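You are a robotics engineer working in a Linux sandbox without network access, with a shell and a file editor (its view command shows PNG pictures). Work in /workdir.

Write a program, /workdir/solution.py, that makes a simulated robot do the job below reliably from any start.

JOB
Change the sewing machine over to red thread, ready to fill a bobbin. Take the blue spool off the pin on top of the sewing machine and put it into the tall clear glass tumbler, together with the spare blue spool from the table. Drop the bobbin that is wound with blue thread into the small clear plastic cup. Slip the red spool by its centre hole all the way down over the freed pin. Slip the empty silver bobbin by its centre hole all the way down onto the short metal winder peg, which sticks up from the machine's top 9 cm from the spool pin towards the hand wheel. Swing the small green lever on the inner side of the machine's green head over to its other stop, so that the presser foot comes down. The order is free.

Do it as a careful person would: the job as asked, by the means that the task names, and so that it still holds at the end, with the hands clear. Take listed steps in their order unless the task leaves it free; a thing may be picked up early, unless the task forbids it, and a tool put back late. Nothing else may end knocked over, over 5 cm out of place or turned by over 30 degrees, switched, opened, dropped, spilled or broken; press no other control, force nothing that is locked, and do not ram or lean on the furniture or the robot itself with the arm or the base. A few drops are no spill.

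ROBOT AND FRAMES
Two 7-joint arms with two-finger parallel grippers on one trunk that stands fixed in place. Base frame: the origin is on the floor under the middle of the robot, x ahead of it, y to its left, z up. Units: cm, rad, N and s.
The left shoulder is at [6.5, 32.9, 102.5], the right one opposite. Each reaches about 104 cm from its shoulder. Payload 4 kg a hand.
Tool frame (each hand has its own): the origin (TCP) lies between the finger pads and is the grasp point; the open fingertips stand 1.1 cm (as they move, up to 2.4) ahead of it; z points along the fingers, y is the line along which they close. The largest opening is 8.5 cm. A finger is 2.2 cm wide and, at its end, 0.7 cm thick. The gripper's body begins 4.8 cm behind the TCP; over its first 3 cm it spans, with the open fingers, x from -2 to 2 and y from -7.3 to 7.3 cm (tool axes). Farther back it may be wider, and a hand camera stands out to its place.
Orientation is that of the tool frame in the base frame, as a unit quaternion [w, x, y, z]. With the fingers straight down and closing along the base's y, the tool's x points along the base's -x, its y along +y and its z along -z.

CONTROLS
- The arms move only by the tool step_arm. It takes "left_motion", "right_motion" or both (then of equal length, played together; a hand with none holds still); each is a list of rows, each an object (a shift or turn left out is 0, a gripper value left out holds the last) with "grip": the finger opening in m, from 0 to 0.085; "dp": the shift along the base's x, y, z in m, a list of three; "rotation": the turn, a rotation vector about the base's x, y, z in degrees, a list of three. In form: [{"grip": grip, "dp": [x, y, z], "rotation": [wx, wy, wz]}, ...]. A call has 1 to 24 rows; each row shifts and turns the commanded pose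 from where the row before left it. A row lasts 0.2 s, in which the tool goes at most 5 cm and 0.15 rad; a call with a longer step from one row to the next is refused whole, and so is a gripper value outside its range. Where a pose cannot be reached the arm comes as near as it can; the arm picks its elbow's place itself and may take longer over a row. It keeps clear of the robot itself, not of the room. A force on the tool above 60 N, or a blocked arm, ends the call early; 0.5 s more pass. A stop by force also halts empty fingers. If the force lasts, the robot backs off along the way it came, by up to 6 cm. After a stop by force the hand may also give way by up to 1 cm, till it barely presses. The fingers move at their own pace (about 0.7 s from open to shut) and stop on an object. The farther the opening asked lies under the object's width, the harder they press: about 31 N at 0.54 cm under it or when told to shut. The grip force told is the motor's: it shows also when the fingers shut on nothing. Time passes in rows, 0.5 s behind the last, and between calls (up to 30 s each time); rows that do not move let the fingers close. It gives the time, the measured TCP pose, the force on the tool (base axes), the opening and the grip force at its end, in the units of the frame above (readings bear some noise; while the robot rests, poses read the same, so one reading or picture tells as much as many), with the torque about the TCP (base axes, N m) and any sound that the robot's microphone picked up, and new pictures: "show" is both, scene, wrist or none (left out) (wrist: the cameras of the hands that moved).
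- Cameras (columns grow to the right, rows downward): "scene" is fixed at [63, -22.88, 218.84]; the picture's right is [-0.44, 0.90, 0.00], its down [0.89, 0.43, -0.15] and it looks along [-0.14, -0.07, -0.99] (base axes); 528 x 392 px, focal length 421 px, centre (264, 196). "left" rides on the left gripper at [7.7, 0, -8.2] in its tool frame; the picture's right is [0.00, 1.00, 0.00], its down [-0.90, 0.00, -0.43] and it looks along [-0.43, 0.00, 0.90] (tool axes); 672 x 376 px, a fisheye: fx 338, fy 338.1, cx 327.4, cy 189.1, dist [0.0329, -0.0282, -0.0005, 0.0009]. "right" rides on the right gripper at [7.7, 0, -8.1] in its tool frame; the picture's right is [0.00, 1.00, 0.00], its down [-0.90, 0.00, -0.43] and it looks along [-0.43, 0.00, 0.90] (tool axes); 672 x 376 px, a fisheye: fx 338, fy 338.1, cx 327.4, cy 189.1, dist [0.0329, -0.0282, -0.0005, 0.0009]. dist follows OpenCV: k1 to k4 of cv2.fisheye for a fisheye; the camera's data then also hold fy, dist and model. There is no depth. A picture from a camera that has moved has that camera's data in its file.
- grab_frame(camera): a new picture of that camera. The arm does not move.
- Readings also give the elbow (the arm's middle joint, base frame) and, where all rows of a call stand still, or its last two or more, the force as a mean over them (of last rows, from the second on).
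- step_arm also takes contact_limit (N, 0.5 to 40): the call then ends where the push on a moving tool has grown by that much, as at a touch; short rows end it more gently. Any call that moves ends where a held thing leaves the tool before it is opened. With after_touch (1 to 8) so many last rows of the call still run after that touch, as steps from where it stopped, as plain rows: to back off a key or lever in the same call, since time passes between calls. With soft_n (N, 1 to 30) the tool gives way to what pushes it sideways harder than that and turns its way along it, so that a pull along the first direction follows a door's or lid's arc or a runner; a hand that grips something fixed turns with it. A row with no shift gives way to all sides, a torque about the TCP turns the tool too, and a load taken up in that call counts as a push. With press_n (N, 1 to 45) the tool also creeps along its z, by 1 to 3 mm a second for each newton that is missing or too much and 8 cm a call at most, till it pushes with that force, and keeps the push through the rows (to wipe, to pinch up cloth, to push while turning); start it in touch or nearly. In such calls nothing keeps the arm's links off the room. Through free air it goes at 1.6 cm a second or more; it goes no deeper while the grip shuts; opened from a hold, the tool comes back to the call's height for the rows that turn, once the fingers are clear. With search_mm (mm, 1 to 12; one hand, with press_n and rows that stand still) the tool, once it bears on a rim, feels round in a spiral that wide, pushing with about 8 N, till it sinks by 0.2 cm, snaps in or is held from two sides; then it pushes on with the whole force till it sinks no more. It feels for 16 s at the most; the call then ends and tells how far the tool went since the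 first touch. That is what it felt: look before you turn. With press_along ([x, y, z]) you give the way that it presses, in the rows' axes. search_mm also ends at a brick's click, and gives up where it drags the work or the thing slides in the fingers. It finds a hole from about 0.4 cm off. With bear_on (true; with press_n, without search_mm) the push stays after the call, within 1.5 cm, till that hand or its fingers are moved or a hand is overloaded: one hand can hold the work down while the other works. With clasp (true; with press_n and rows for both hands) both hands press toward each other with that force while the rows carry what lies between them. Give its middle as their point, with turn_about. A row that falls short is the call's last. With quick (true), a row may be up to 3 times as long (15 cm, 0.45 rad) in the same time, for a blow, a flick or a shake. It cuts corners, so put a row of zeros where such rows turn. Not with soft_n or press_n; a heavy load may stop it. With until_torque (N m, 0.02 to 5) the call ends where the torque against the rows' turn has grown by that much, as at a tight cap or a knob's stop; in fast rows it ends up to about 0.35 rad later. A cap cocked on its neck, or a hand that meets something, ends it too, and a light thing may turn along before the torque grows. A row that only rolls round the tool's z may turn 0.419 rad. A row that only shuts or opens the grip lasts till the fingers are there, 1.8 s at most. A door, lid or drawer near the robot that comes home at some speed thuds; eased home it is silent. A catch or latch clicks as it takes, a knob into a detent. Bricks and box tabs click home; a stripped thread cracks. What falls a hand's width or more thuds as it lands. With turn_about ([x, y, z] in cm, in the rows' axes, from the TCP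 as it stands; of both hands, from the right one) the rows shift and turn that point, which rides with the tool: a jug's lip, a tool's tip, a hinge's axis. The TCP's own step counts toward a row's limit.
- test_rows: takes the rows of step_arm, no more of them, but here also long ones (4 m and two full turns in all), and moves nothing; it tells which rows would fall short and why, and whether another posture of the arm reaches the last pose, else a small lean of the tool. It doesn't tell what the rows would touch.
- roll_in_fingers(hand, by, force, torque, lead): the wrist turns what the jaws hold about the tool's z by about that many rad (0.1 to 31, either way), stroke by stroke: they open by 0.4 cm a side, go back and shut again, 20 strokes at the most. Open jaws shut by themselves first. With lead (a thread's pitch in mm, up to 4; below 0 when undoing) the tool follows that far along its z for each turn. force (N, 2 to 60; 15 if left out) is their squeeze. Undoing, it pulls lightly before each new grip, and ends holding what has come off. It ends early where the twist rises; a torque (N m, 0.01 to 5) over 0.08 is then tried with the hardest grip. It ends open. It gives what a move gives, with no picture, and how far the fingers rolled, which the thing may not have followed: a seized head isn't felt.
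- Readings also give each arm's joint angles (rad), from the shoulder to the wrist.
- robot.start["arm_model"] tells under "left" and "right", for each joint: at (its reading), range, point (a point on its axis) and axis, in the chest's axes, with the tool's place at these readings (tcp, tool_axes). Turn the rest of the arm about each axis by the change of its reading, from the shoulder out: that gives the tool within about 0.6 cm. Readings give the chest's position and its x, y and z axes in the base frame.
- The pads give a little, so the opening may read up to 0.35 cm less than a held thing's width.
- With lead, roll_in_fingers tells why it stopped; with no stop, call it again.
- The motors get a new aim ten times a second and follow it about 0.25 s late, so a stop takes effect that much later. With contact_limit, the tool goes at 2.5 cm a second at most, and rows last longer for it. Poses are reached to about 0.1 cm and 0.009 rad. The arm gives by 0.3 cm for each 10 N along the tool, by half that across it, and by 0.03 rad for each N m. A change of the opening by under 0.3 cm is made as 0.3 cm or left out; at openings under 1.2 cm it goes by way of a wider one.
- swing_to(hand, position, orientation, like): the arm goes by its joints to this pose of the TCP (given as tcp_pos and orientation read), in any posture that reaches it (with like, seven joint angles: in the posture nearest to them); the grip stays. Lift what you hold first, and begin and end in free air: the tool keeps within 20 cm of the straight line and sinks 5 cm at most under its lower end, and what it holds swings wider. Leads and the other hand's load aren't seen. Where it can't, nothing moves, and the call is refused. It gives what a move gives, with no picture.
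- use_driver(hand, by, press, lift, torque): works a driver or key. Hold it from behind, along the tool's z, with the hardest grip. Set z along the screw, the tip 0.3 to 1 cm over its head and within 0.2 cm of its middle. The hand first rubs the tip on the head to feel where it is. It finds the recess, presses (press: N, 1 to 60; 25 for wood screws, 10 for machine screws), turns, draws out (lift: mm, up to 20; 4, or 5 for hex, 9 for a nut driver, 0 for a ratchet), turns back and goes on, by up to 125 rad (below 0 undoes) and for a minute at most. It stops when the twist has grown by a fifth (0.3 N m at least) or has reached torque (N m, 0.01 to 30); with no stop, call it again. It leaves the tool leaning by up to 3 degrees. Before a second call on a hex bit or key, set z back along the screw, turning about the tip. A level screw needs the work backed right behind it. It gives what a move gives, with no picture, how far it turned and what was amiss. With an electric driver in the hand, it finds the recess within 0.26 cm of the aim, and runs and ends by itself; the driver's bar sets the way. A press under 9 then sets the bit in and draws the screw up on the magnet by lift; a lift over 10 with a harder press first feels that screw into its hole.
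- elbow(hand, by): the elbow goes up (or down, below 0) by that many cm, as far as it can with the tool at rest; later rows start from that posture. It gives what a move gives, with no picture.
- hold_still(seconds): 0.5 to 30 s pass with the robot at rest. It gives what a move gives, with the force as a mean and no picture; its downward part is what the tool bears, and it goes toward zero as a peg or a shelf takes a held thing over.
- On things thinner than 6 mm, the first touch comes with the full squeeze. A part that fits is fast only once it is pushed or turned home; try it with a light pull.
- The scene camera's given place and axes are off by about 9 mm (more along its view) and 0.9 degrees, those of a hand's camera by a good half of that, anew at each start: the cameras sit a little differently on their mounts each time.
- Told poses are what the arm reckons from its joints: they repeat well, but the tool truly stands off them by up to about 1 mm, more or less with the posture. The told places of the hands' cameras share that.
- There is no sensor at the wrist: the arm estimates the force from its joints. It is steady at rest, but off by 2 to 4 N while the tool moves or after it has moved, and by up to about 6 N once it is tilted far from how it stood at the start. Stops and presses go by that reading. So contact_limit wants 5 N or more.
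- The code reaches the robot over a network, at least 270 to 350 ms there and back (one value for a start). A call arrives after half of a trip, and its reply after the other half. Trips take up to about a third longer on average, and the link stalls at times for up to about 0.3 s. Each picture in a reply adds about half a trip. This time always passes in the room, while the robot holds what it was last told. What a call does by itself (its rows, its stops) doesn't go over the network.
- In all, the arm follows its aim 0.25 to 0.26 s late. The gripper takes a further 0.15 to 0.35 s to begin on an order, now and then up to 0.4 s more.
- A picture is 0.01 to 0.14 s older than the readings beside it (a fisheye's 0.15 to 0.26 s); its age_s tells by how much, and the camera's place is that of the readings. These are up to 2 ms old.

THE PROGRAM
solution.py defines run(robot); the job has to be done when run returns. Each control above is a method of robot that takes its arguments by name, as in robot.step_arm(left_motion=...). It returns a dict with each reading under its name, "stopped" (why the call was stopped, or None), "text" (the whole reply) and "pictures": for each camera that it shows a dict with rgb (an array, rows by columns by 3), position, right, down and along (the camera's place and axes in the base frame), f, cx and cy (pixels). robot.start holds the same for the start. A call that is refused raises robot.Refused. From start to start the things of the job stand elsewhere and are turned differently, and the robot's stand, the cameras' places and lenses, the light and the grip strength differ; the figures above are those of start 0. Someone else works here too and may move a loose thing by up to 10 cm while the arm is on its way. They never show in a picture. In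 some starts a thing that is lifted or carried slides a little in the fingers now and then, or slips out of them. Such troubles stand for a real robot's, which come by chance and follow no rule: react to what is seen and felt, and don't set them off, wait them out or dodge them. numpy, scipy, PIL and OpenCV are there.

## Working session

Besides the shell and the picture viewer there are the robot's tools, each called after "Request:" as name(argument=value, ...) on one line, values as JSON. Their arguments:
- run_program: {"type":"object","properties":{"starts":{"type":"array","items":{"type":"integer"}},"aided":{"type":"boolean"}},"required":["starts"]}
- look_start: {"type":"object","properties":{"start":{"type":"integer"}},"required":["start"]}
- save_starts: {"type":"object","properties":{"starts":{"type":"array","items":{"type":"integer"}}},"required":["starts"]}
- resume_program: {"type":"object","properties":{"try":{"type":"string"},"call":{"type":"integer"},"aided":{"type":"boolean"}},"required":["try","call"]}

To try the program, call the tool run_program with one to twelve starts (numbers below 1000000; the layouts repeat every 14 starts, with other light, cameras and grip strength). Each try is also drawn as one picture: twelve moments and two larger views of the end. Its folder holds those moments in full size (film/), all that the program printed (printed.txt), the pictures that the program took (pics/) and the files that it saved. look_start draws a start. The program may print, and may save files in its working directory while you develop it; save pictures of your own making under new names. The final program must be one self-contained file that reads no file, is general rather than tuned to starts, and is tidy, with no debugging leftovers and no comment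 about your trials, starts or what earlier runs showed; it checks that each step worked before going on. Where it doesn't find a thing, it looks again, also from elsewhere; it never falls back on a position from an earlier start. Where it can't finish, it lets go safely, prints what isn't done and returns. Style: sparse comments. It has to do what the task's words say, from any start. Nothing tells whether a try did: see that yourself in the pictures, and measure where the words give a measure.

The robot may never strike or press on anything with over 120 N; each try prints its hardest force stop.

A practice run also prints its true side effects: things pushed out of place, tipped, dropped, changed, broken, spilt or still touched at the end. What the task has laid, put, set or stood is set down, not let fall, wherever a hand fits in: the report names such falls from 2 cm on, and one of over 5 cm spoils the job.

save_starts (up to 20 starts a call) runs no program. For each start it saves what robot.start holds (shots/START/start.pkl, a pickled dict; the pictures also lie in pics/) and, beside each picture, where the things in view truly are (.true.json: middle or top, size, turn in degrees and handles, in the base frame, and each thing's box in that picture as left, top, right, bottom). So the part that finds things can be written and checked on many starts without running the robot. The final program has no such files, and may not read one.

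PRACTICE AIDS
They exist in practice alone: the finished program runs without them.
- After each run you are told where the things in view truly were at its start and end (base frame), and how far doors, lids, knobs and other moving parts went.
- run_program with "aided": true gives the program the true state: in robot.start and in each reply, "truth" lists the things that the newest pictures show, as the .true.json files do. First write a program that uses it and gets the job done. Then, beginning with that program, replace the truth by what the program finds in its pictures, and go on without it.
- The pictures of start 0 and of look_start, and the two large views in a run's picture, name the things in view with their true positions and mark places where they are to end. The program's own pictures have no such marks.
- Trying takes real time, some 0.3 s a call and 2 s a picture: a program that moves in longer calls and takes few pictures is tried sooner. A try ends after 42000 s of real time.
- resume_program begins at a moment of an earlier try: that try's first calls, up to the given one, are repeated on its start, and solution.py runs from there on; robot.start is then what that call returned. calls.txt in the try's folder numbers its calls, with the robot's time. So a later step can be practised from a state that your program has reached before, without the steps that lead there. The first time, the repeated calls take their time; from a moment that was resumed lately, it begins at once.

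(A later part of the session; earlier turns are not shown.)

```bash
cd /workdir && cat dev/parts/25_see.py; cat dev/parts/90_dev.py
```

```text
# ---------------------------------------------------------------- finding things

def ramp(values, low, high):
    return np.clip((values - low) / (high - low), 0, 1)


def level_grid(xs, ys, z):
    return np.stack([*np.meshgrid(xs, ys), np.full((len(ys), len(xs)), z)], -1)


def find_machine(picture, redness):
    """How well a cream top and a green tray on wood fit under this colour cast, and their rough place."""
    xs, ys, near = np.arange(-60, 160.0), np.arange(-160, 160.0), np.arange(-48, 49.0)
    white = np.log(np.percentile(picture.rgb[..., 1], 97) + 6)
    patches = [(109, [(-15, 22, -3, 7)]), (87, [(8, 34, 11, 19), (24, 34, -7, 11)]),
               (TABLE_Z, [(-24, 39, 20, 30), (-24, 7, 12, 20), (35, 39, -10, 20), (-20, 34, -15, -8)])]
    maps = []
    for k, (z, _) in enumerate(patches):
        grid = level_grid(xs, ys, z)
        red, green, _ = np.moveaxis(picture.colours(grid) - [redness, 0, 0], -1, 0)
        pale = ramp(green, white - 0.6, white - 0.3) * ramp(red - green, -0.1, -0.04)
        likeness = (pale, ramp(green - red, 0.04, 0.12), ramp(red - green, 0.08, 0.18))[k]
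        maps.append(np.where(picture.frames(grid), np.maximum(likeness, 0.4 * pale), 0.3).astype(np.float32))
    best = (0, None, None)
    for yaw in rad(np.arange(0, 360, 3)):
        local = level_grid(near, near, 0) @ turn(yaw * UP)
        score = 1
        for likeness, (_, boxes) in zip(maps, patches):
            inside = (box_gap(local, [(*box, -1, 1) for box in boxes]) == 0).astype(np.float32)
            score = score * cv2.filter2D(likeness, -1, inside / inside.sum())
        row, column = np.unravel_index(score.argmax(), score.shape)
        if score.max() > best[0]:
            best = (score.max(), np.array([xs[column], ys[row], 0]), yaw)
    return best


def first_hits(eye, rays, boxes):
    """Which of the boxes each ray meets first, or -1."""
    lengths = (np.reshape(boxes, (-1, 3, 2, 1)) - eye[:, None, None]) / rays.T[:, None]
    enter, leave = lengths.min(2).max(1), lengths.max(2).min(1)
    return np.where((enter < leave).any(0), np.where(enter < leave, enter, np.inf).argmin(0), -1)


def fit_machine(picture, origin, yaw, arm_points):
    """The place nearby at which table, wall, tray and body split the picture into the most even colours."""
    boxes = [TABLE_BOX, WALL_BOX, *(MACHINE_BOXES[name] for name in ('tray', 'head', 'bed', 'column', 'arm'))]
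    points = origin + level_grid(np.arange(-45, 75, 1.1), np.arange(-55, 45, 1.1), TRAY_EDGE) @ turn(-yaw * UP)
    points += np.random.default_rng(0).uniform(-0.5, 0.5, points.shape)
    past_arms = segment_gap(arm_points.reshape(-1, 1, 1, 3), picture.position, points).min(0) > 9
    points = points[picture.frames(points) & past_arms]
    rays, colours = points - picture.position, tints(picture, points)

    def unevenness(place):
        axes = turn(place[2] * UP)
        parts = np.minimum(first_hits((picture.position - place * [1, 1, 0]) @ axes, rays @ axes, boxes), 4)
        groups = (colours[parts == part] for part in np.unique(parts))
        return sum(np.minimum(np.linalg.norm(group - np.median(group, 0), axis=1), 0.25).sum() for group in groups)
    best = np.r_[origin[:2], yaw]
    for step in 9 * 0.82 ** np.arange(16):
        best = min(best + step * np.array(list(product((0, -1, 1), repeat=3))) * [1, 1, 0.03], key=unevenness)
    return best * [1, 1, 0], best[2]


def tray_hues(picture, world):
    """The colours, relative to their green, of points on the tray that are in view."""
    grid = level_grid(np.arange(11, 32, 2.0), np.arange(-3, 17, 3.0), TRAY_EDGE).reshape(-1, 3)
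    points = world.to_base(grid[(grid[:, 0] > 26) | (grid[:, 1] > 13)] + 0.5 * UP)
    return [colour - colour[1] for point, colour, shown in zip(points, picture.colours(points), picture.shows(points))
            if shown and not world.hides(point, picture.position)]


def colour_cast(hues):
    """By how much a camera's colours are off; the redder half of the samples may have missed the tray."""
    if len(hues) < 8:
        return np.zeros(3)
    greener = sorted(hues, key=lambda hue: hue[0])[:len(hues) // 2]
    return np.clip(np.median(greener, 0) - TRAY_HUE, -0.15, 0.15)


def spokes_of(thing, eye):
    """The thing's axis turned toward the eye, and directions round it, starting toward the eye."""
    view = eye - thing.centre
    axis = thing.axis if view @ thing.axis > 0 else -thing.axis
    facing = unit(np.cross(axis, np.cross(view, axis) + 1e-4))
    angles = np.linspace(0, 2 * np.pi, 48, endpoint=False)[:, None]
    return axis, np.cos(angles) * facing + np.sin(angles) * np.cross(axis, facing)


def past_top(thing, axis, points, eye):
    """Which points the eye sees beside the thing's near end."""
    end = thing.centre + axis * (thing.kind.height / 2 - thing.kind.flange)
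    share = ((end - points) @ axis) / ((eye - points) @ axis)
    crossing = points + share[:, None] * (eye - points)
    return (share > 1) | (np.linalg.norm(crossing - end, axis=1) > thing.kind.radius + 0.12)


def outline(thing, eye):
    """Points on the edges that the eye sees of the thing, the edges' directions there, and weights."""
    kind = thing.kind
    axis, spokes = spokes_of(thing, eye)
    round_it, end = np.cross(axis, spokes), axis * kind.height / 2
    near, far, lip = thing.centre + end, thing.centre - end, kind.flange * axis
    facing = spokes @ (eye - thing.centre) > kind.radius
    ring = near + (kind.rim or kind.radius) * spokes - facing[:, None] * lip
    if not kind.hole:
        return ring, round_it, np.ones(len(spokes))
    open_end = unit(eye - near) @ axis > 0.3
    parts = [(ring, round_it, facing | open_end),
             (near + kind.hole * spokes, round_it, np.full(len(spokes), 0.7 * open_end))]
    lower = [(far + kind.radius * spokes, round_it, 0.6 * facing),
             (far + lip + kind.core * spokes, round_it, 0.6 * facing)]
    grazing = kind.core / max(spokes[0] @ (eye - thing.centre), kind.core)
    for sign in (-1, 1):
        side = grazing * spokes[0] + sign * np.sqrt(1 - grazing ** 2) * round_it[0]
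        line = np.linspace(far + 2 * lip, near - 2 * lip, int(3 * kind.height)) + kind.core * side
        lower.append((line, np.tile(axis, (len(line), 1)), np.full(len(line), 0.6 * (grazing < 1))))
    parts += [(points, along, weights * past_top(thing, axis, points, eye)) for points, along, weights in lower]
    return tuple(np.concatenate(column) for column in zip(*parts))


def settle(picture, thing, freedoms, inertia=0.01):
    """Fits the thing's outline to the picture, and tells from 0 to 1 how well it fits.

    Each row of freedoms is a shift and a turn by which the thing may be off either way.
    """
    freedoms = np.array(freedoms, float)
    grid = np.stack(np.meshgrid(*[np.linspace(-1, 1, 9)] * len(freedoms)), -1).reshape(-1, len(freedoms))
    thing, moved, fit = replace(thing), np.zeros(len(freedoms)), 0.0
    for scale in (1, 0.4, 0.15, 0.05, 0.02):
        points, along, weights = outline(thing, picture.position)
        keep = (weights > 0) & picture.shows(points)
        if weights[keep].sum() < 0.12 * weights.sum():
            return thing, 0.0
        points, along, weights = points[keep], along[keep], weights[keep] / weights[keep].sum()
        pixels = picture.project(points)
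        across = unit(picture.project(points + 0.01 * along) - pixels) @ [[0, 1], [-1, 0]]
        nudges = freedoms[:, None, :3] + np.cross(freedoms[:, None, 3:], points - thing.centre)
        effect = np.sum((picture.project(points + 0.01 * nudges) - pixels) * across, -1) * 100 * scale
        blur = max(0.8, np.abs(effect).max() / 7)
        span = np.ceil(np.abs(effect).sum(0).max() + 4 * blur)
        profile = picture.sample(pixels[:, None] + np.arange(-span, span + 0.1, 0.25)[:, None] * across[:, None])
        if thing.kind.rim:
            blur = max(blur, 0.1 * picture.focal[0] / picture.distance(thing.top))
            bend = ndimage.gaussian_filter1d(profile.mean(-1), 4 * blur, order=2) * (4 * blur) ** 2
            contrast = 3 * np.maximum(-thing.kind.rim_shade * bend, 0)
        else:
            slope = ndimage.gaussian_filter1d(profile, 4 * blur, 1, order=1) * 4 * blur
            contrast = np.linalg.norm(2 * slope - slope.mean(-1, keepdims=True), axis=-1)
        match = contrast / (contrast + 2 + 0.08 * profile.mean((1, 2))[:, None])
        at = 4 * (grid @ effect + span)
        rows, left = np.arange(len(points)), at.astype(int)
        fits = (match[rows, left] + (at - left) * np.diff(match)[rows, left]) @ weights
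        best = np.argmax(fits - inertia * np.sum((moved + scale * grid) ** 2, 1))
        step, moved, fit = scale * grid[best] @ freedoms, moved + scale * grid[best], fits[best]
        thing.centre, thing.axis = thing.centre + step[:3], turn(step[3:]) @ thing.axis
    return thing, float(fit)


def sliding(distance):
    return distance * np.eye(6)[:2]


def settle_lying(picture, kind, place):
    """Fits a reel that lies near a place, whichever way it points; a spool may lie farther off along its axis."""
    freedoms = [*sliding(0.5 * kind.radius), np.r_[0, 0, 0, 0.25 * UP]]
    fitted = [settle(picture, Thing(kind, place, heading(a)), freedoms) for a in AZIMUTHS[:12]]
    best, _ = max(fitted, key=lambda pair: pair[1])
    for slide in (-1.25, 1.25) if kind.height == RED_SPOOL.height else ():
        fitted.append(settle(picture, Thing(kind, best.centre + slide * best.axis, best.axis), freedoms))
    return max(fitted, key=lambda pair: pair[1])


def ring_places(picture, world, radius, z, area):
    """Likely middles of level circles within an area of the machine frame, best first."""
    grid = world.to_base(level_grid(np.arange(*area[:2], 0.1), np.arange(*area[2:], 0.1), z))
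    down, right = np.gradient(cv2.GaussianBlur(picture.colours(grid), (0, 0), 0.8), axis=(0, 1))
    slope = right + 1j * down
    usable = picture.frames(grid) & (picture.distance(grid) < min(52, 2.8 * (picture.position[2] - z)))
    grain = usable * (slope ** 2).sum(-1) / ((np.abs(slope) ** 2).sum(-1) + 0.025 ** 2)
    near = 0.1 * np.arange(-int(10 * radius) - 4, int(10 * radius) + 5)
    offsets = near + 1j * near[:, None]
    ring = np.exp(-0.5 * ((np.abs(offsets) - radius) / 0.12) ** 2)
    kernel = ring * np.exp(2j * np.angle(offsets)) / ring.sum()
    score = sum(cv2.filter2D(part(grain), -1, part(kernel)) for part in (np.real, np.imag))
    peaks = (score == ndimage.maximum_filter(score, 15)) & (score > 0.3)
    return grid[peaks][np.argsort(-score[peaks])]


def area_round(world, point, reach):
    x, y, _ = world.to_machine(point)
    return x - reach, x + reach, y - reach, y + reach


def end_colour(picture, thing):
    axis, spokes = spokes_of(thing, picture.position)
    near = thing.centre + axis * thing.kind.height / 2
    return np.median(picture.colours(near + 0.68 * thing.kind.radius * spokes), 0)


def is_there(picture, thing, fit):
    """Whether the fitted outline is a real thing; a standing reel has to show a pale end with a hole in it."""
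    kind = thing.kind
    axis, spokes = spokes_of(thing, picture.position)
    near = thing.centre + axis * kind.height / 2
    if fit < thing.least_fit or picture.shows(near + kind.radius * spokes).mean() < 0.55:
        return False
    if not thing.upright:
        return picture.shows(outline(thing, picture.position)[0]).mean() > 0.7
    if not kind.hole:
        return True
    face = end_colour(picture, thing)
    hole = np.percentile(picture.colours(near + 0.5 * kind.hole * spokes), 30, axis=0)
    return abs(face[0] - face[1]) < 0.16 and face[2] - face[0] < 0.15 and (face - hole).max() > 0.25


def fit_in_place(picture, thing):
    return settle(picture, thing, sliding(0.25))[1]


def is_gone(picture, thing):
    """Whether enough of the thing's place is in view to tell that it is not there."""
    return picture.shows(outline(thing, picture.position)[0]).mean() > 0.18 and 0 < fit_in_place(picture, thing) < 0.35


def tints(picture, points):
    """Colours in which shadows count little."""
    colours = picture.colours(points)
    return colours - 0.75 * colours.mean(-1, keepdims=True)


def is_alone(picture, thing):
    """Whether the ground all round the thing is of one colour."""
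    ring = thing.centre + 2.2 * thing.kind.radius * np.array([heading(a) for a in AZIMUTHS])
    shown, ground = picture.shows(ring), tints(picture, ring)
    if shown.mean() < 0.6:
        return False
    return np.percentile(np.linalg.norm(ground[shown] - np.median(ground[shown], 0), axis=1), 90) < 0.11


def kind_by_thread(picture, thing):
    """Which spool or bobbin it is, or None where its thread is not in plain view."""
    kind, eye = thing.kind, picture.position
    if not kind.hole:
        return kind
    axis, spokes = spokes_of(thing, eye)
    lengths = np.linspace(-1, 1, 9)[:, None, None] * (kind.height / 2 - kind.flange - 0.15)
    side = (thing.centre + lengths * axis + 0.87 * kind.radius * spokes[np.arange(-5, 6)]).reshape(-1, 3)
    side = side[past_top(thing, axis, side, eye) & picture.shows(side)]
    is_spool = kind.height == RED_SPOOL.height
    end_on = unit(eye - thing.centre) @ axis > (0.96 if is_spool else 0.87)
    if end_on or len(side) < 15 or picture.distance(thing.centre) > 47:
        return None
    red, green, blue = np.median(picture.colours(side), 0)
    if is_spool:
        return BLUE_SPOOL if blue - red > 0.15 else RED_SPOOL if red - green > 0.55 else None
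    if not thing.upright:
        bare = blue - red < -0.15 and is_alone(picture, thing)
        return BLUE_BOBBIN if blue - red > 0.15 else EMPTY_BOBBIN if bare else None
    face = end_colour(picture, thing)
    bluer = blue - red - (face[2] - face[0])
    return BLUE_BOBBIN if bluer > 0.27 else EMPTY_BOBBIN if bluer < 0.1 else None


def standing(picture, world, kind, level, area, margin=0.08):
    """Things of this shape that stand on a level and fit with a margin to spare, best first."""
    found = []
    for top in ring_places(picture, world, kind.rim or kind.radius, level + kind.height, area)[:8]:
        thing, fit = settle(picture, standing_on(kind, top - kind.height * UP), sliding(0.3))
        if is_there(picture, thing, fit - margin):
            found.append((fit, thing))
    return [thing for _, thing in sorted(found, key=lambda pair: -pair[0])]


def odd_places(picture, world, radius, z, area):
    """Places in plain view on a level that stand out from their surroundings, best first."""
    grid = world.to_base(level_grid(np.arange(*area[:2], 0.2), np.arange(*area[2:], 0.2), z))
    middle = cv2.GaussianBlur(tints(picture, grid), (0, 0), 3.5 * radius)
    round_it = [np.roll(middle, np.rint(13 * radius * heading(a)[:2]).astype(int), (0, 1)) for a in AZIMUTHS[::3]]
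    score = np.min(np.linalg.norm(round_it - middle, axis=-1), 0) * picture.frames(grid) * (picture.distance(grid) < 42)
    peaks = (score == ndimage.maximum_filter(score, 15)) & (score > 0.05)
    places = grid[peaks][np.argsort(-score[peaks])]
    return [place for place in places[picture.shows(places)] if not world.hides(place, picture.position)]


def lying(picture, world, kind, level, area):
    """Reels of this shape that lie on their side on a level, best first."""
    found = []
    for place in odd_places(picture, world, kind.radius, level + 0.87 * kind.radius, area)[:7]:
        thing, fit = settle_lying(picture, kind, place)
        if fit > 0.58 and is_there(picture, thing, fit) and kind_by_thread(picture, thing):
            found.append((fit, thing))
    return [thing for _, thing in sorted(found, key=lambda pair: -pair[0])]


def share_of(picture, points, channel, least):
    """The share of the points at which green (1) or blue (2) outweighs red."""
    colours = picture.colours(points)
    return np.mean(picture.shows(points) & (colours[:, channel] - colours[:, 0] > least))


def floor_of(vessel, height):
    """Points that fill the vessel's inside at a height."""
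    grid = level_grid(*[np.linspace(-0.62, 0.62, 41) * vessel.kind.radius] * 2, 0).reshape(-1, 3)
    return vessel.foot + height * UP + grid[np.linalg.norm(grid, axis=1) < 0.62 * vessel.kind.radius]


def holds_bobbin(picture, cup):
    """Whether a bobbin's hole or thread shows dark against the cup's pale floor."""
    points = floor_of(cup, 1.2)
    red = picture.colours(points)[:, 0]
    return np.mean(picture.shows(points) & (red < np.median(red) - 0.6)) > 0.004


def find_pin_and_winder(picture, world):
    """The spool on the pin and the winder, which is told from other marks by the green slider beside it."""
    for spool in standing(picture, world, BLUE_SPOOL, PIN_FOOT[2], (-11, 11, -11, 11), margin=0):
        for top in ring_places(picture, world, WINDER.radius, PEG_FOOT[2], area_round(world, spool.centre, 11))[:12]:
            guess = World()
            guess.align(spool.centre, top)
            slider = guess.to_base(SLIDER_TOP + 0.3 * np.array([heading(a) for a in AZIMUTHS]))
            fits = np.linalg.norm(guess.to_base(PEG_FOOT) - top) < 0.7 and np.cos(guess.yaw - world.yaw) > 0.7
            if fits and share_of(picture, slider, 1, 0.06) > 0.6:
                return spool, standing_on(WINDER, top - WINDER.height * UP)
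    return None


def heading_error(picture, world):
    """How far the machine is turned from its believed heading, by the tray's front edge; 0 if that is not in view."""
    xs, ys = np.arange(16, 33.0), TRAY_FRONT + np.arange(-2, 2, 0.05)
    from_front = world.to_machine(picture.position)[1] > TRAY_FRONT
    grid = world.to_base(level_grid(xs, ys, TRAY_UNDERSIDE if from_front else TRAY_EDGE))
    green = picture.colours(grid) @ [-1, 1, 0]
    usable = picture.shows(grid[[0, -1]]).all(0) & (picture.distance(grid[0]) < 45)
    usable &= green[:8].mean(0) - green[-8:].mean(0) > 0.2
    errors = (ys[ndimage.gaussian_filter1d(green, 3, 0, order=1).argmin(0)] - TRAY_FRONT) / xs
    error = np.median(errors[usable]) if usable.any() else 0.0
    return error if np.sum(usable & (np.abs(errors - error) < 0.005)) >= 8 else 0.0


def lever_is_down(picture, world):
    """Whether the lever's outer part shows green against the bed where it lies at its lower stop."""
    lever = turn([LEVER_DOWN, 0, 0]) @ [0, LEVER_LENGTH, 0]
    points = LEVER_PIVOT + np.linspace(0.68, 0.84, 9)[:, None] * lever
    bed, *lines = (picture.colours(world.to_base(points + [x, 0, 0])) @ [-1, 1, 0] for x in (-1.7, -0.35, 0, 0.35))
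    return any(np.mean(line > np.median(bed) + 0.08) > 0.7 for line in lines)


# ---------------------------------------------------------------- DEV LOGGING
import pickle, time, traceback, sys as _sys
np.set_printoptions(precision=2, suppress=True, linewidth=200)
LOG, JOB = [], []
_trace_file, _print = open('trace.txt', 'w', buffering=1), print
def print(*a):
    _print(*a, file=_trace_file)
    if str(a[0]).startswith(('Not done', 'CRASH')): _print(*a)
NAMES = {4.0: 'tumbler', 3.0: 'dosing cup', 1.55: 'thread spool', 1.05: 'bobbin', 1.75: 'spool pin', 0.85: 'bobbin winder'}


def _true(T, thing):
    c = [t for t in T or [] if t['name'] == NAMES[thing.kind.radius]]
    return min(c, key=lambda t: np.linalg.norm(np.array(t.get('centre', t.get('top'))) - thing.centre), default=None)


def _frame(self, camera):
    r = self.robot.grab_frame(camera=camera)
    job = JOB[0]
    names = [f.name for f in traceback.extract_stack()[:-1] if f.name not in ('take', 'look', '_look', 'wrapped', '<lambda>', '<genexpr>', 'attempt', 'work')]
    pic = dict(r['pictures'][camera]); pic['png'] = cv2.imencode('.png', pic.pop('rgb'))[1]
    arm = job.arm
    state = lambda t: (t.kind.name, None if t.centre is None else t.centre.copy(), t.axis.copy())
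    LOG.append(dict(tag='.'.join(names[-3:]), side=camera, pic=pic, truth=r.get('truth'), t=self.last['t'], pose=arm and arm.pose, opening=arm and arm.opening,
                    load=arm and arm.load and state(arm.load), mounts=job.eyes.mounts.copy(), origin=job.world.origin, yaw=job.world.yaw,
                    things=[state(t) for t in job.world.things + job.eyes.fixed]))
    return r['pictures'][camera]
Link.frame = _frame


def _report(arm, things):
    T = LOG[-1]['truth']; out = []
    for t in things:
        u = _true(T, t)
        out.append(t.kind.name.replace(' ', '_') + ('' if not u else str((t.centre - np.array(u.get('centre', u.get('top'))))[:2])))
    return ' '.join(out)


_old_look = Eyes.look
def _look(self, arm):
    t0 = time.process_time(); before = {t: t.centre.copy() for t in self.world.things}
    picture = _old_look(self, arm)
    print(f"  [{len(LOG) - 1}] t{LOG[-1]['t']:.0f} {LOG[-1]['tag']} {arm.side[0]} cpu{time.process_time() - t0:.1f}:", _report(arm, self.seen), f'yaw {np.degrees(self.world.yaw) % 45:.1f}')
    for t, c in before.items():
        if np.linalg.norm(t.centre - c) > 1 and arm in self.calibrated: print('   MOVED', t.kind.name, t.centre - c)
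    return picture
Eyes.look = _look

_old_fit = Eyes.fit_load
def _fit(self, picture, arm, **k):
    before = arm.load
    _old_fit(self, picture, arm, **k)
    held = arm.load.carried_by(*arm.pose); u = _true(LOG[-1]['truth'], held)
    pitch = lambda l: np.degrees(np.arctan2(l.axis[0], -l.axis[2]))
    s = f'    load[{len(LOG) - 1}] {arm.load.centre} pitch {pitch(arm.load):.1f} change {arm.load.centre - before.centre} {pitch(arm.load) - pitch(before):.1f} op {arm.opening}'
    if u: s += f" err {held.centre - u['centre']} tilt {u['tilt']} believed {np.degrees(np.arccos(held.axis[2])):.0f}"
    print(s)
Eyes.fit_load = _fit


def _trace(cls, name, show=None):
    old = getattr(cls, name)
    def wrapped(self, *a, **k):
        t0 = time.process_time()
        if cls is Job and not show: print(f'{name}', *[x.kind.name if isinstance(x, Thing) else x.side if isinstance(x, Arm) else f'tilt{np.degrees(x.tilt):.0f}' if isinstance(x, Grasp) else JOB[0].world.to_machine(x) if isinstance(x, np.ndarray) and x.shape == (3,) else '' for x in a], 't', self.link.last['t'])
        r = old(self, *a, **k)
        if show: print('   ', name, show(self, a, r), f'cpu{time.process_time() - t0:.1f}')
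        return r
    setattr(cls, name, wrapped)
for _n in 'survey stow drop_bobbin mount_spool mount_bobbin lower_foot pick set_down recover shift_aside find_hole lose draw'.split(): _trace(Job, _n)
_trace(Job, 'choose', lambda s, a, r: ([(x.side[0], round(np.degrees(g.tilt))) for x, g in r[0]], r[1] and (r[1][0].side, round(np.degrees(r[1][1].tilt)))))
_trace(Job, 'count_spools', lambda s, a, r: (r, s.taken))
_trace(Job, 'pass_neighbour', lambda s, a, r: r)
_trace(Job, 'verify', lambda s, a, r: r)
_trace(Job, 'is_seated', lambda s, a, r: r)
_trace(Job, 'let_go', lambda s, a, r: (r.foot, s.arm.opening))
_trace(Arm, 'park', lambda s, a, r: s.side)
_trace(Arm, 'reach', lambda s, a, r: f"{s.side} az {(np.degrees(azimuth_of(s.aim[1][:, 0]) - s.world.yaw) + 180) % 360 - 180:.0f} q {s.q}")
_trace(Arm, 'creep', lambda s, a, r: f"{r} left {s.pose[0] - a[0]} lag {s.pose[0] - s.aim[0]} F {s.reading('wrist_force')}")
_trace(Arm, 'feel', lambda s, a, r: f"{r} left {s.pose[0] - a[-1][0]}")
_old_press = Arm.press
def _press(self, *a, **k):
    r = _old_press(self, *a, **k)
    f = _sys._getframe(1)
    if f.f_back.f_code.co_name == 'creep' and f.f_back.f_back.f_back.f_code.co_name == 'thread': print('      push', (self.load.carried_by(*self.pose).foot[2]).round(2), r - self.aim[0], self.reading('wrist_force'))
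    if f.f_code.co_name == 'find_hole': print('      tap', r - f.f_locals['entry'], self.reading('wrist_force'))
    return r
Arm.press = _press
_old_call = Link.call
def _call(self, control, **k):
    try: r = _old_call(self, control, **k)
    except NoWay as e: print('   REFUSED', e); raise
    if r['stopped']: print('   STOPPED', r['stopped'], 't', r['t'])
    for line in r['text'].split('\n'):
        if 'sound' in line or 'heard' in line: print('   SOUND', line, 't', r['t'])
    return r
Link.call = _call


def run(robot):
    JOB.append(Job(robot))
    try:
        for step in JOB[0].work(): print('Not done:', step)
    except Exception:
        print('CRASH', traceback.format_exc()[-500:])
    print('mounts', JOB[0].eyes.mounts / MOUNT_SPREAD, 'end t', JOB[0].link.last['t'])
    pickle.dump(dict(log=LOG[:130]), open('log.pkl', 'wb'))
```

```bash
cd /workdir && cat dev/n3.py; ls runs | tail -30; sed -n 1,140p dev/parts/20_kin.py
```

```text
import os; os.environ['OMP_NUM_THREADS']=os.environ['OPENBLAS_NUM_THREADS']='1'
from lib import *
from multiprocessing import Pool
S=build(*ALL)
def one(f):
    try: L=pickle.load(open(f,'rb'))['log']
    except Exception: return []
    out=[]
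    for k,e in enumerate(L):
        if not e['tag'].endswith('lower_spool.check_unmoved'): continue
        e['pic']['rgb']=cv2.imdecode(e['pic']['png'],1)
        P,W,a=picture(S,e); T=[t for t in W.things if t.kind==S.TUMBLER]
        held=a.load.carried_by(*a.pose)
        if not T or held.axis[2]<0.995: continue
        T=T[0]; u=S.unit((held.foot-T.centre)*[1,1,0])
        f2,fit=S.settle(P,T,S.sliding(0.4))
        sp=S.Eyes(None,W).inside(P,T,S.BLUE_SPOOL,S.TUMBLER_FLOOR)
        s=f"{f.split('/')[-2]} {k} tilt{np.degrees(S.pitch_of(a.load)):.0f} side{np.sign(u@a.pose[1][:,0]):+.0f} shown {P.shows(S.outline(T,P.position)[0]).mean():.2f} fit {fit:.2f} shift {(f2.centre-T.centre)@u:+.2f} n{len(sp)}"
        if sp: s+=f" nb {(sp[0].centre-f2.centre)@u:+.2f} apart {np.linalg.norm((held.foot-sp[0].centre)[:2]):.2f}"
        if e['truth']:
            tt=[t for t in e['truth'] if t['name']=='tumbler']; ts=[t for t in e['truth'] if t['name']=='thread spool' and np.linalg.norm((t['centre']-T.centre)[:2])<4]
            if tt: s+=' TRUE '+' '.join(f"{(np.array(t['centre'])-tt[0]['centre'])@u:+.2f}" for t in ts)
        out.append(s)
    return out
if __name__=='__main__':
    for r in Pool(2).map(one,sorted(sum((glob.glob(f'../runs/{g}*/log.pkl') for g in sys.argv[1:]),[])),1):
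        for s in r: print(s)
058_start1039
059_start2005
060_start2006
060_start2007
060_start2008
060_start2009
060_start2010
060_start2011
060_start2012
060_start2013
060_start2014
060_start2015
060_start2016
060_start2017
061_start2006
062_start2018
062_start2019
062_start2020
062_start2021
062_start2022
062_start2023
062_start2024
062_start2025
062_start2026
062_start2027
062_start2028
062_start2029
063_start2022
064_start2022
065_start2025


# ---------------------------------------------------------------- shapes and kinematics

PAD_SPHERES = 16


def finger_reach(opening):
    """How far the fingertips stand ahead of the TCP."""
    return np.sqrt(5.75 ** 2 - (opening / 2 - 0.57) ** 2) - 3.3


def hand_spheres(opening):
    """The hand as rows of x, y, z, radius in the tool frame, the pads first; the radii include a margin."""
    y, tip = opening / 2, finger_reach(opening)
    half = [(x, y + 0.35, tip - back, 0.42) for x in (-0.75, 0.75) for back in (0.35, 1.3, 2.3)]
    half += [(0, y + 0.9, tip - 1.3, 0.65), (0, y + 1.1, tip - 2.3, 0.8)]
    half += [(x, y + out, tip - back, 0.85) for x in (-0.7, 0.7) for out, back in ((0.8, 3.4), (1.6, 4.4))]
    knuckle = np.linspace([y + 2.5, tip - 5.3], [5.65 + 0.15 * y, -6.3 - 0.55 * y], 4)
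    half += [(x, *place, 0.85) for x in (-0.7, 0.7) for place in knuckle]
    half += [(0, 4.3, -7.6, 2.0)] + [(x, y + 0.8, tip - 4.5, 0.8) for x in (-1.35, 1.35)] + [(0, y / 2 + 1, -5, 2.4)]
    half += [(8.4, 1.8, -10.3, 2.8), (6.3, 2.3, -16.3, 3.2)]
    middle = [(0, 0, -9.5, 4.6), (-3.8, 0, -10.6, 3.2)] + [(0, 0, z, 5.3) for z in (-14, -19, -25)]
    pads = np.array(half[:8])
    return np.vstack([pads, pads * [1, -1, 1, 1], half[8:], np.array(half[8:]) * [1, -1, 1, 1], middle])


def finger_edges(opening):
    """Points on the outer edges of one finger, in the tool frame."""
    y, tip = opening / 2, finger_reach(opening)
    back = np.arange(0, 8, 0.1)
    edges = [(np.interp(back, [3.8, 3.9], [1.1, 1.35]), np.interp(back, [3.8, 4.7], [0.72, 3])),
             (np.interp(back, [3.8, 3.9], [0.75, 1.35]), np.interp(back, [0.5, 0.6, 3.9, 4.7], [0.72, 1.42, 1.42, 3]))]
    return np.vstack([np.column_stack([sign * x, y + out, tip - back]) for x, out in edges for sign in (-1, 1)])


def box_gap(points, boxes):
    boxes = np.asarray(boxes, np.float32)
    gap = np.full(points.shape[:-1], np.inf, np.float32)
    x, y, z = np.moveaxis(points.astype(np.float32), -1, 0)
    for box in boxes:
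        square = 0
        for v, low, high in zip((x, y, z), box[0::2], box[1::2]):
            square = square + np.maximum(np.maximum(low - v, v - high), 0) ** 2
        gap = np.minimum(gap, square)
    return np.sqrt(gap)


def segment_gap(points, a, b):
    along = np.clip(np.sum((points - a) * (b - a), -1) / np.sum((b - a) ** 2, -1), 0, 1)
    return np.linalg.norm(points - a - along[..., None] * (b - a), axis=-1)


def glide(p0, r0, p1, r1, shift=4.0, angle=0.14):
    """Poses along straight moves, the first left out; a leading batch axis stays in front."""
    spin = turn_between(r0, r1)
    n = int(np.ceil(max(np.linalg.norm(p1 - p0, axis=-1).max() / shift,
                        np.linalg.norm(spin, axis=-1).max() / angle, 1)))
    shares = np.arange(1, n + 1) / n
    return (np.stack([p0 + s * (p1 - p0) for s in shares], -2),
            np.stack([turn(s * spin) @ r0 for s in shares], -3))


class Chain:
    """Kinematics of one arm, for many postures at once."""

    def __init__(self, model, chest):
        self.low, self.high = np.array(model['range']).T
        self.points, self.axes = np.array(model['point']) + chest, unit(np.array(model['axis']))
        self.tcp = np.array(model['tcp']) + chest
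        self.tool = Rotation.from_matrix(np.array(model['tool_axes']).T).as_matrix()
        stretched = self.forward(-np.array([model['at']]))
        self.tcp, self.tool, self.points, self.axes = (part[0] for part in stretched)
        self.shoulder = self.points[1]

    def forward(self, q):
        """TCP, tool axes, joint points and joint axes."""
        r, t = np.tile(np.eye(3), (len(q), 1, 1)), np.zeros((len(q), 3))
        points, axes = [], []
        for point, axis, angle in zip(self.points, self.axes, q.T):
            points.append(r @ point + t)
            axes.append(r @ axis)
            k = np.cross(np.eye(3), axis)
            r = r @ (np.eye(3) + np.sin(angle)[:, None, None] * k + (1 - np.cos(angle))[:, None, None] * (k @ k))
            t = points[-1] - r @ point
        return r @ self.tcp + t, r @ self.tool, np.stack(points, 1), np.stack(axes, 1)

    def follow(self, q, p, r, rounds=2):
        """Least joint motion to the poses, as the robot makes it, and what is left of the way."""
        for _ in range(rounds):
            tcp, tool, points, axes = self.forward(q)
            error = np.hstack([(p - tcp) / 30, np.cross(tool, r, axis=-2).sum(-1) / 2])
            jac = np.concatenate([np.cross(axes, tcp[:, None] - points) / 30, axes], 2)
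            gram = np.swapaxes(jac, 1, 2) @ jac + 1e-4 * np.eye(6)
            step = (jac @ np.linalg.solve(gram, error[..., None]))[..., 0]
            q = q + step / np.maximum(1, np.abs(step).max(1, keepdims=True) / 0.4)
        return q, np.linalg.norm(error, axis=1)

    def postures(self, p, r):
        """Postures with the elbow up for each pose, and the pose that each belongs to."""
        upper, fore = np.diff(self.points[[1, 3, 5], 2])
        swivels = rad(np.arange(-75, 76, 15))
        owner = np.repeat(np.arange(len(p)), len(swivels))
        swivel = np.tile(swivels, len(p))[:, None]
        line = p[owner] - (self.tcp[2] - self.points[5, 2]) * r[owner, :, 2] - self.shoulder
        span = np.linalg.norm(line, axis=1, keepdims=True)
        keep = (span[:, 0] > 26) & (span[:, 0] < upper + fore - 0.2)
        owner, swivel, line, span = owner[keep], swivel[keep], line[keep], span[keep]
        if not len(owner):
            return np.zeros((0, 7)), owner
        along = (upper ** 2 - fore ** 2 + span ** 2) / (2 * span)
        side = unit(np.cross(UP, line))
        out = np.cos(swivel) * np.cross(unit(line), side) + np.sin(swivel) * side
        elbow = along * unit(line) + np.sqrt(upper ** 2 - along ** 2) * out
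        a, b = unit(elbow), unit(line - elbow)
        hinge = unit(np.cross(a, b))
        top = Rotation.from_matrix(np.stack([np.cross(hinge, a), hinge, a], 2))
        low = np.stack([np.cross(hinge, b), hinge, b], 1)
        wrist = Rotation.from_matrix(low @ r[owner] @ self.tool.T)
        bend = np.arccos(np.sum(a * b, 1, keepdims=True))
        both = [[e, e * [1, -1, 1] + [np.pi, 0, np.pi]] for e in (top.as_euler('ZYZ'), wrist.as_euler('ZYZ'))]
        q = np.vstack([np.hstack([s, bend, w]) for s in both[0] for w in both[1]])
        q = (q * np.sign(self.axes.sum(1)) + np.pi) % (2 * np.pi) - np.pi
        owner = np.tile(owner, 4)
        keep = self.slack(q) > 0
        q, miss = self.follow(q[keep], p[owner[keep]], r[owner[keep]], 4)
        return q[miss < 0.01], owner[keep][miss < 0.01]

    def slack(self, q):
        """How far the joints stay from their ends and the elbow from being straight."""
        return np.minimum(np.minimum(q - self.low, self.high - q).min(-1) - 0.08, q[..., 3] - 0.3)

    @staticmethod
    def link_spheres(points):
        shoulder, elbow, wrist = points[:, 1], points[:, 3], points[:, 5]
        centres = [shoulder + s * (elbow - shoulder) for s in np.linspace(0.2, 1, 6)]
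        centres += [elbow + s * (wrist - elbow) for s in np.linspace(0.25, 1, 4)]
        return np.stack(centres, 1), np.array([7, 7, 7, 7, 7, 8.5, 6.5, 6.5, 6.5, 7])
```

```bash
cd /workdir/dev && time python n3.py 05 064 | cut -c1-140
```

```text
051_start1022 23 tilt35 side+1 shown 0.50 fit 0.85 shift -0.04 n1 nb -1.40 apart 3.03
051_start1023 21 tilt35 side+1 shown 0.40 fit 0.83 shift -0.01 n1 nb -1.52 apart 3.13
051_start1024 22 tilt28 side+1 shown 0.60 fit 0.80 shift +0.00 n1 nb -1.52 apart 3.22
051_start1025 22 tilt21 side+1 shown 0.58 fit 0.74 shift +0.00 n0
051_start1026 22 tilt21 side+1 shown 0.56 fit 0.81 shift -0.01 n0
051_start1027 23 tilt28 side+1 shown 0.54 fit 0.83 shift -0.05 n1 nb -1.50 apart 3.13
051_start1029 23 tilt25 side+1 shown 0.62 fit 0.64 shift -0.05 n1 nb -1.47 apart 3.14
051_start1030 26 tilt21 side+1 shown 0.58 fit 0.86 shift -0.02 n0
051_start1032 27 tilt35 side-1 shown 0.77 fit 0.80 shift -0.02 n1 nb -1.37 apart 2.98
054_start1033 31 tilt12 side+1 shown 0.60 fit 0.70 shift +0.03 n0
054_start1035 53 tilt44 side+1 shown 0.27 fit 0.87 shift -0.03 n1 nb -1.29 apart 2.89
054_start1036 51 tilt36 side+1 shown 0.15 fit 0.85 shift +0.02 n1 nb -1.66 apart 3.25
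054_start1037 21 tilt35 side+1 shown 0.40 fit 0.85 shift -0.01 n1 nb -1.39 apart 3.00
054_start1038 54 tilt12 side+1 shown 0.65 fit 0.60 shift +0.03 n0
056_start1039 22 tilt21 side+1 shown 0.62 fit 0.69 shift +0.01 n0
056_start1040 23 tilt21 side+1 shown 0.54 fit 0.79 shift -0.00 n0
056_start1041 23 tilt28 side+1 shown 0.56 fit 0.83 shift +0.01 n0
056_start1042 27 tilt44 side+1 shown 0.27 fit 0.86 shift -0.07 n1 nb -1.55 apart 3.17
056_start1043 21 tilt21 side+1 shown 0.60 fit 0.65 shift -0.05 n0
056_start1044 23 tilt21 side+1 shown 0.62 fit 0.77 shift +0.02 n0
056_start1045 22 tilt21 side+1 shown 0.58 fit 0.82 shift +0.02 n0
056_start1046 28 tilt35 side-1 shown 0.77 fit 0.84 shift +0.03 n1 nb -1.40 apart 3.04
056_start1047 27 tilt44 side+1 shown 0.19 fit 0.88 shift -0.07 n1 nb -1.54 apart 3.20
056_start1048 22 tilt21 side+1 shown 0.56 fit 0.72 shift -0.05 n0
056_start1049 30 tilt44 side+1 shown 0.25 fit 0.88 shift -0.06 n1 nb -1.57 apart 3.22
056_start1050 23 tilt35 side+1 shown 0.46 fit 0.83 shift -0.00 n1 nb -1.42 apart 3.00
058_start1039 25 tilt21 side+1 shown 0.62 fit 0.62 shift -0.00 n0
064_start2022 25 tilt42 side+1 shown 0.21 fit 0.85 shift -0.14 n1 nb -1.15 apart 2.88 TRUE +1.50 -1.38
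real	0m1.870s
user	0m2.599s
sys	0m0.480s
```

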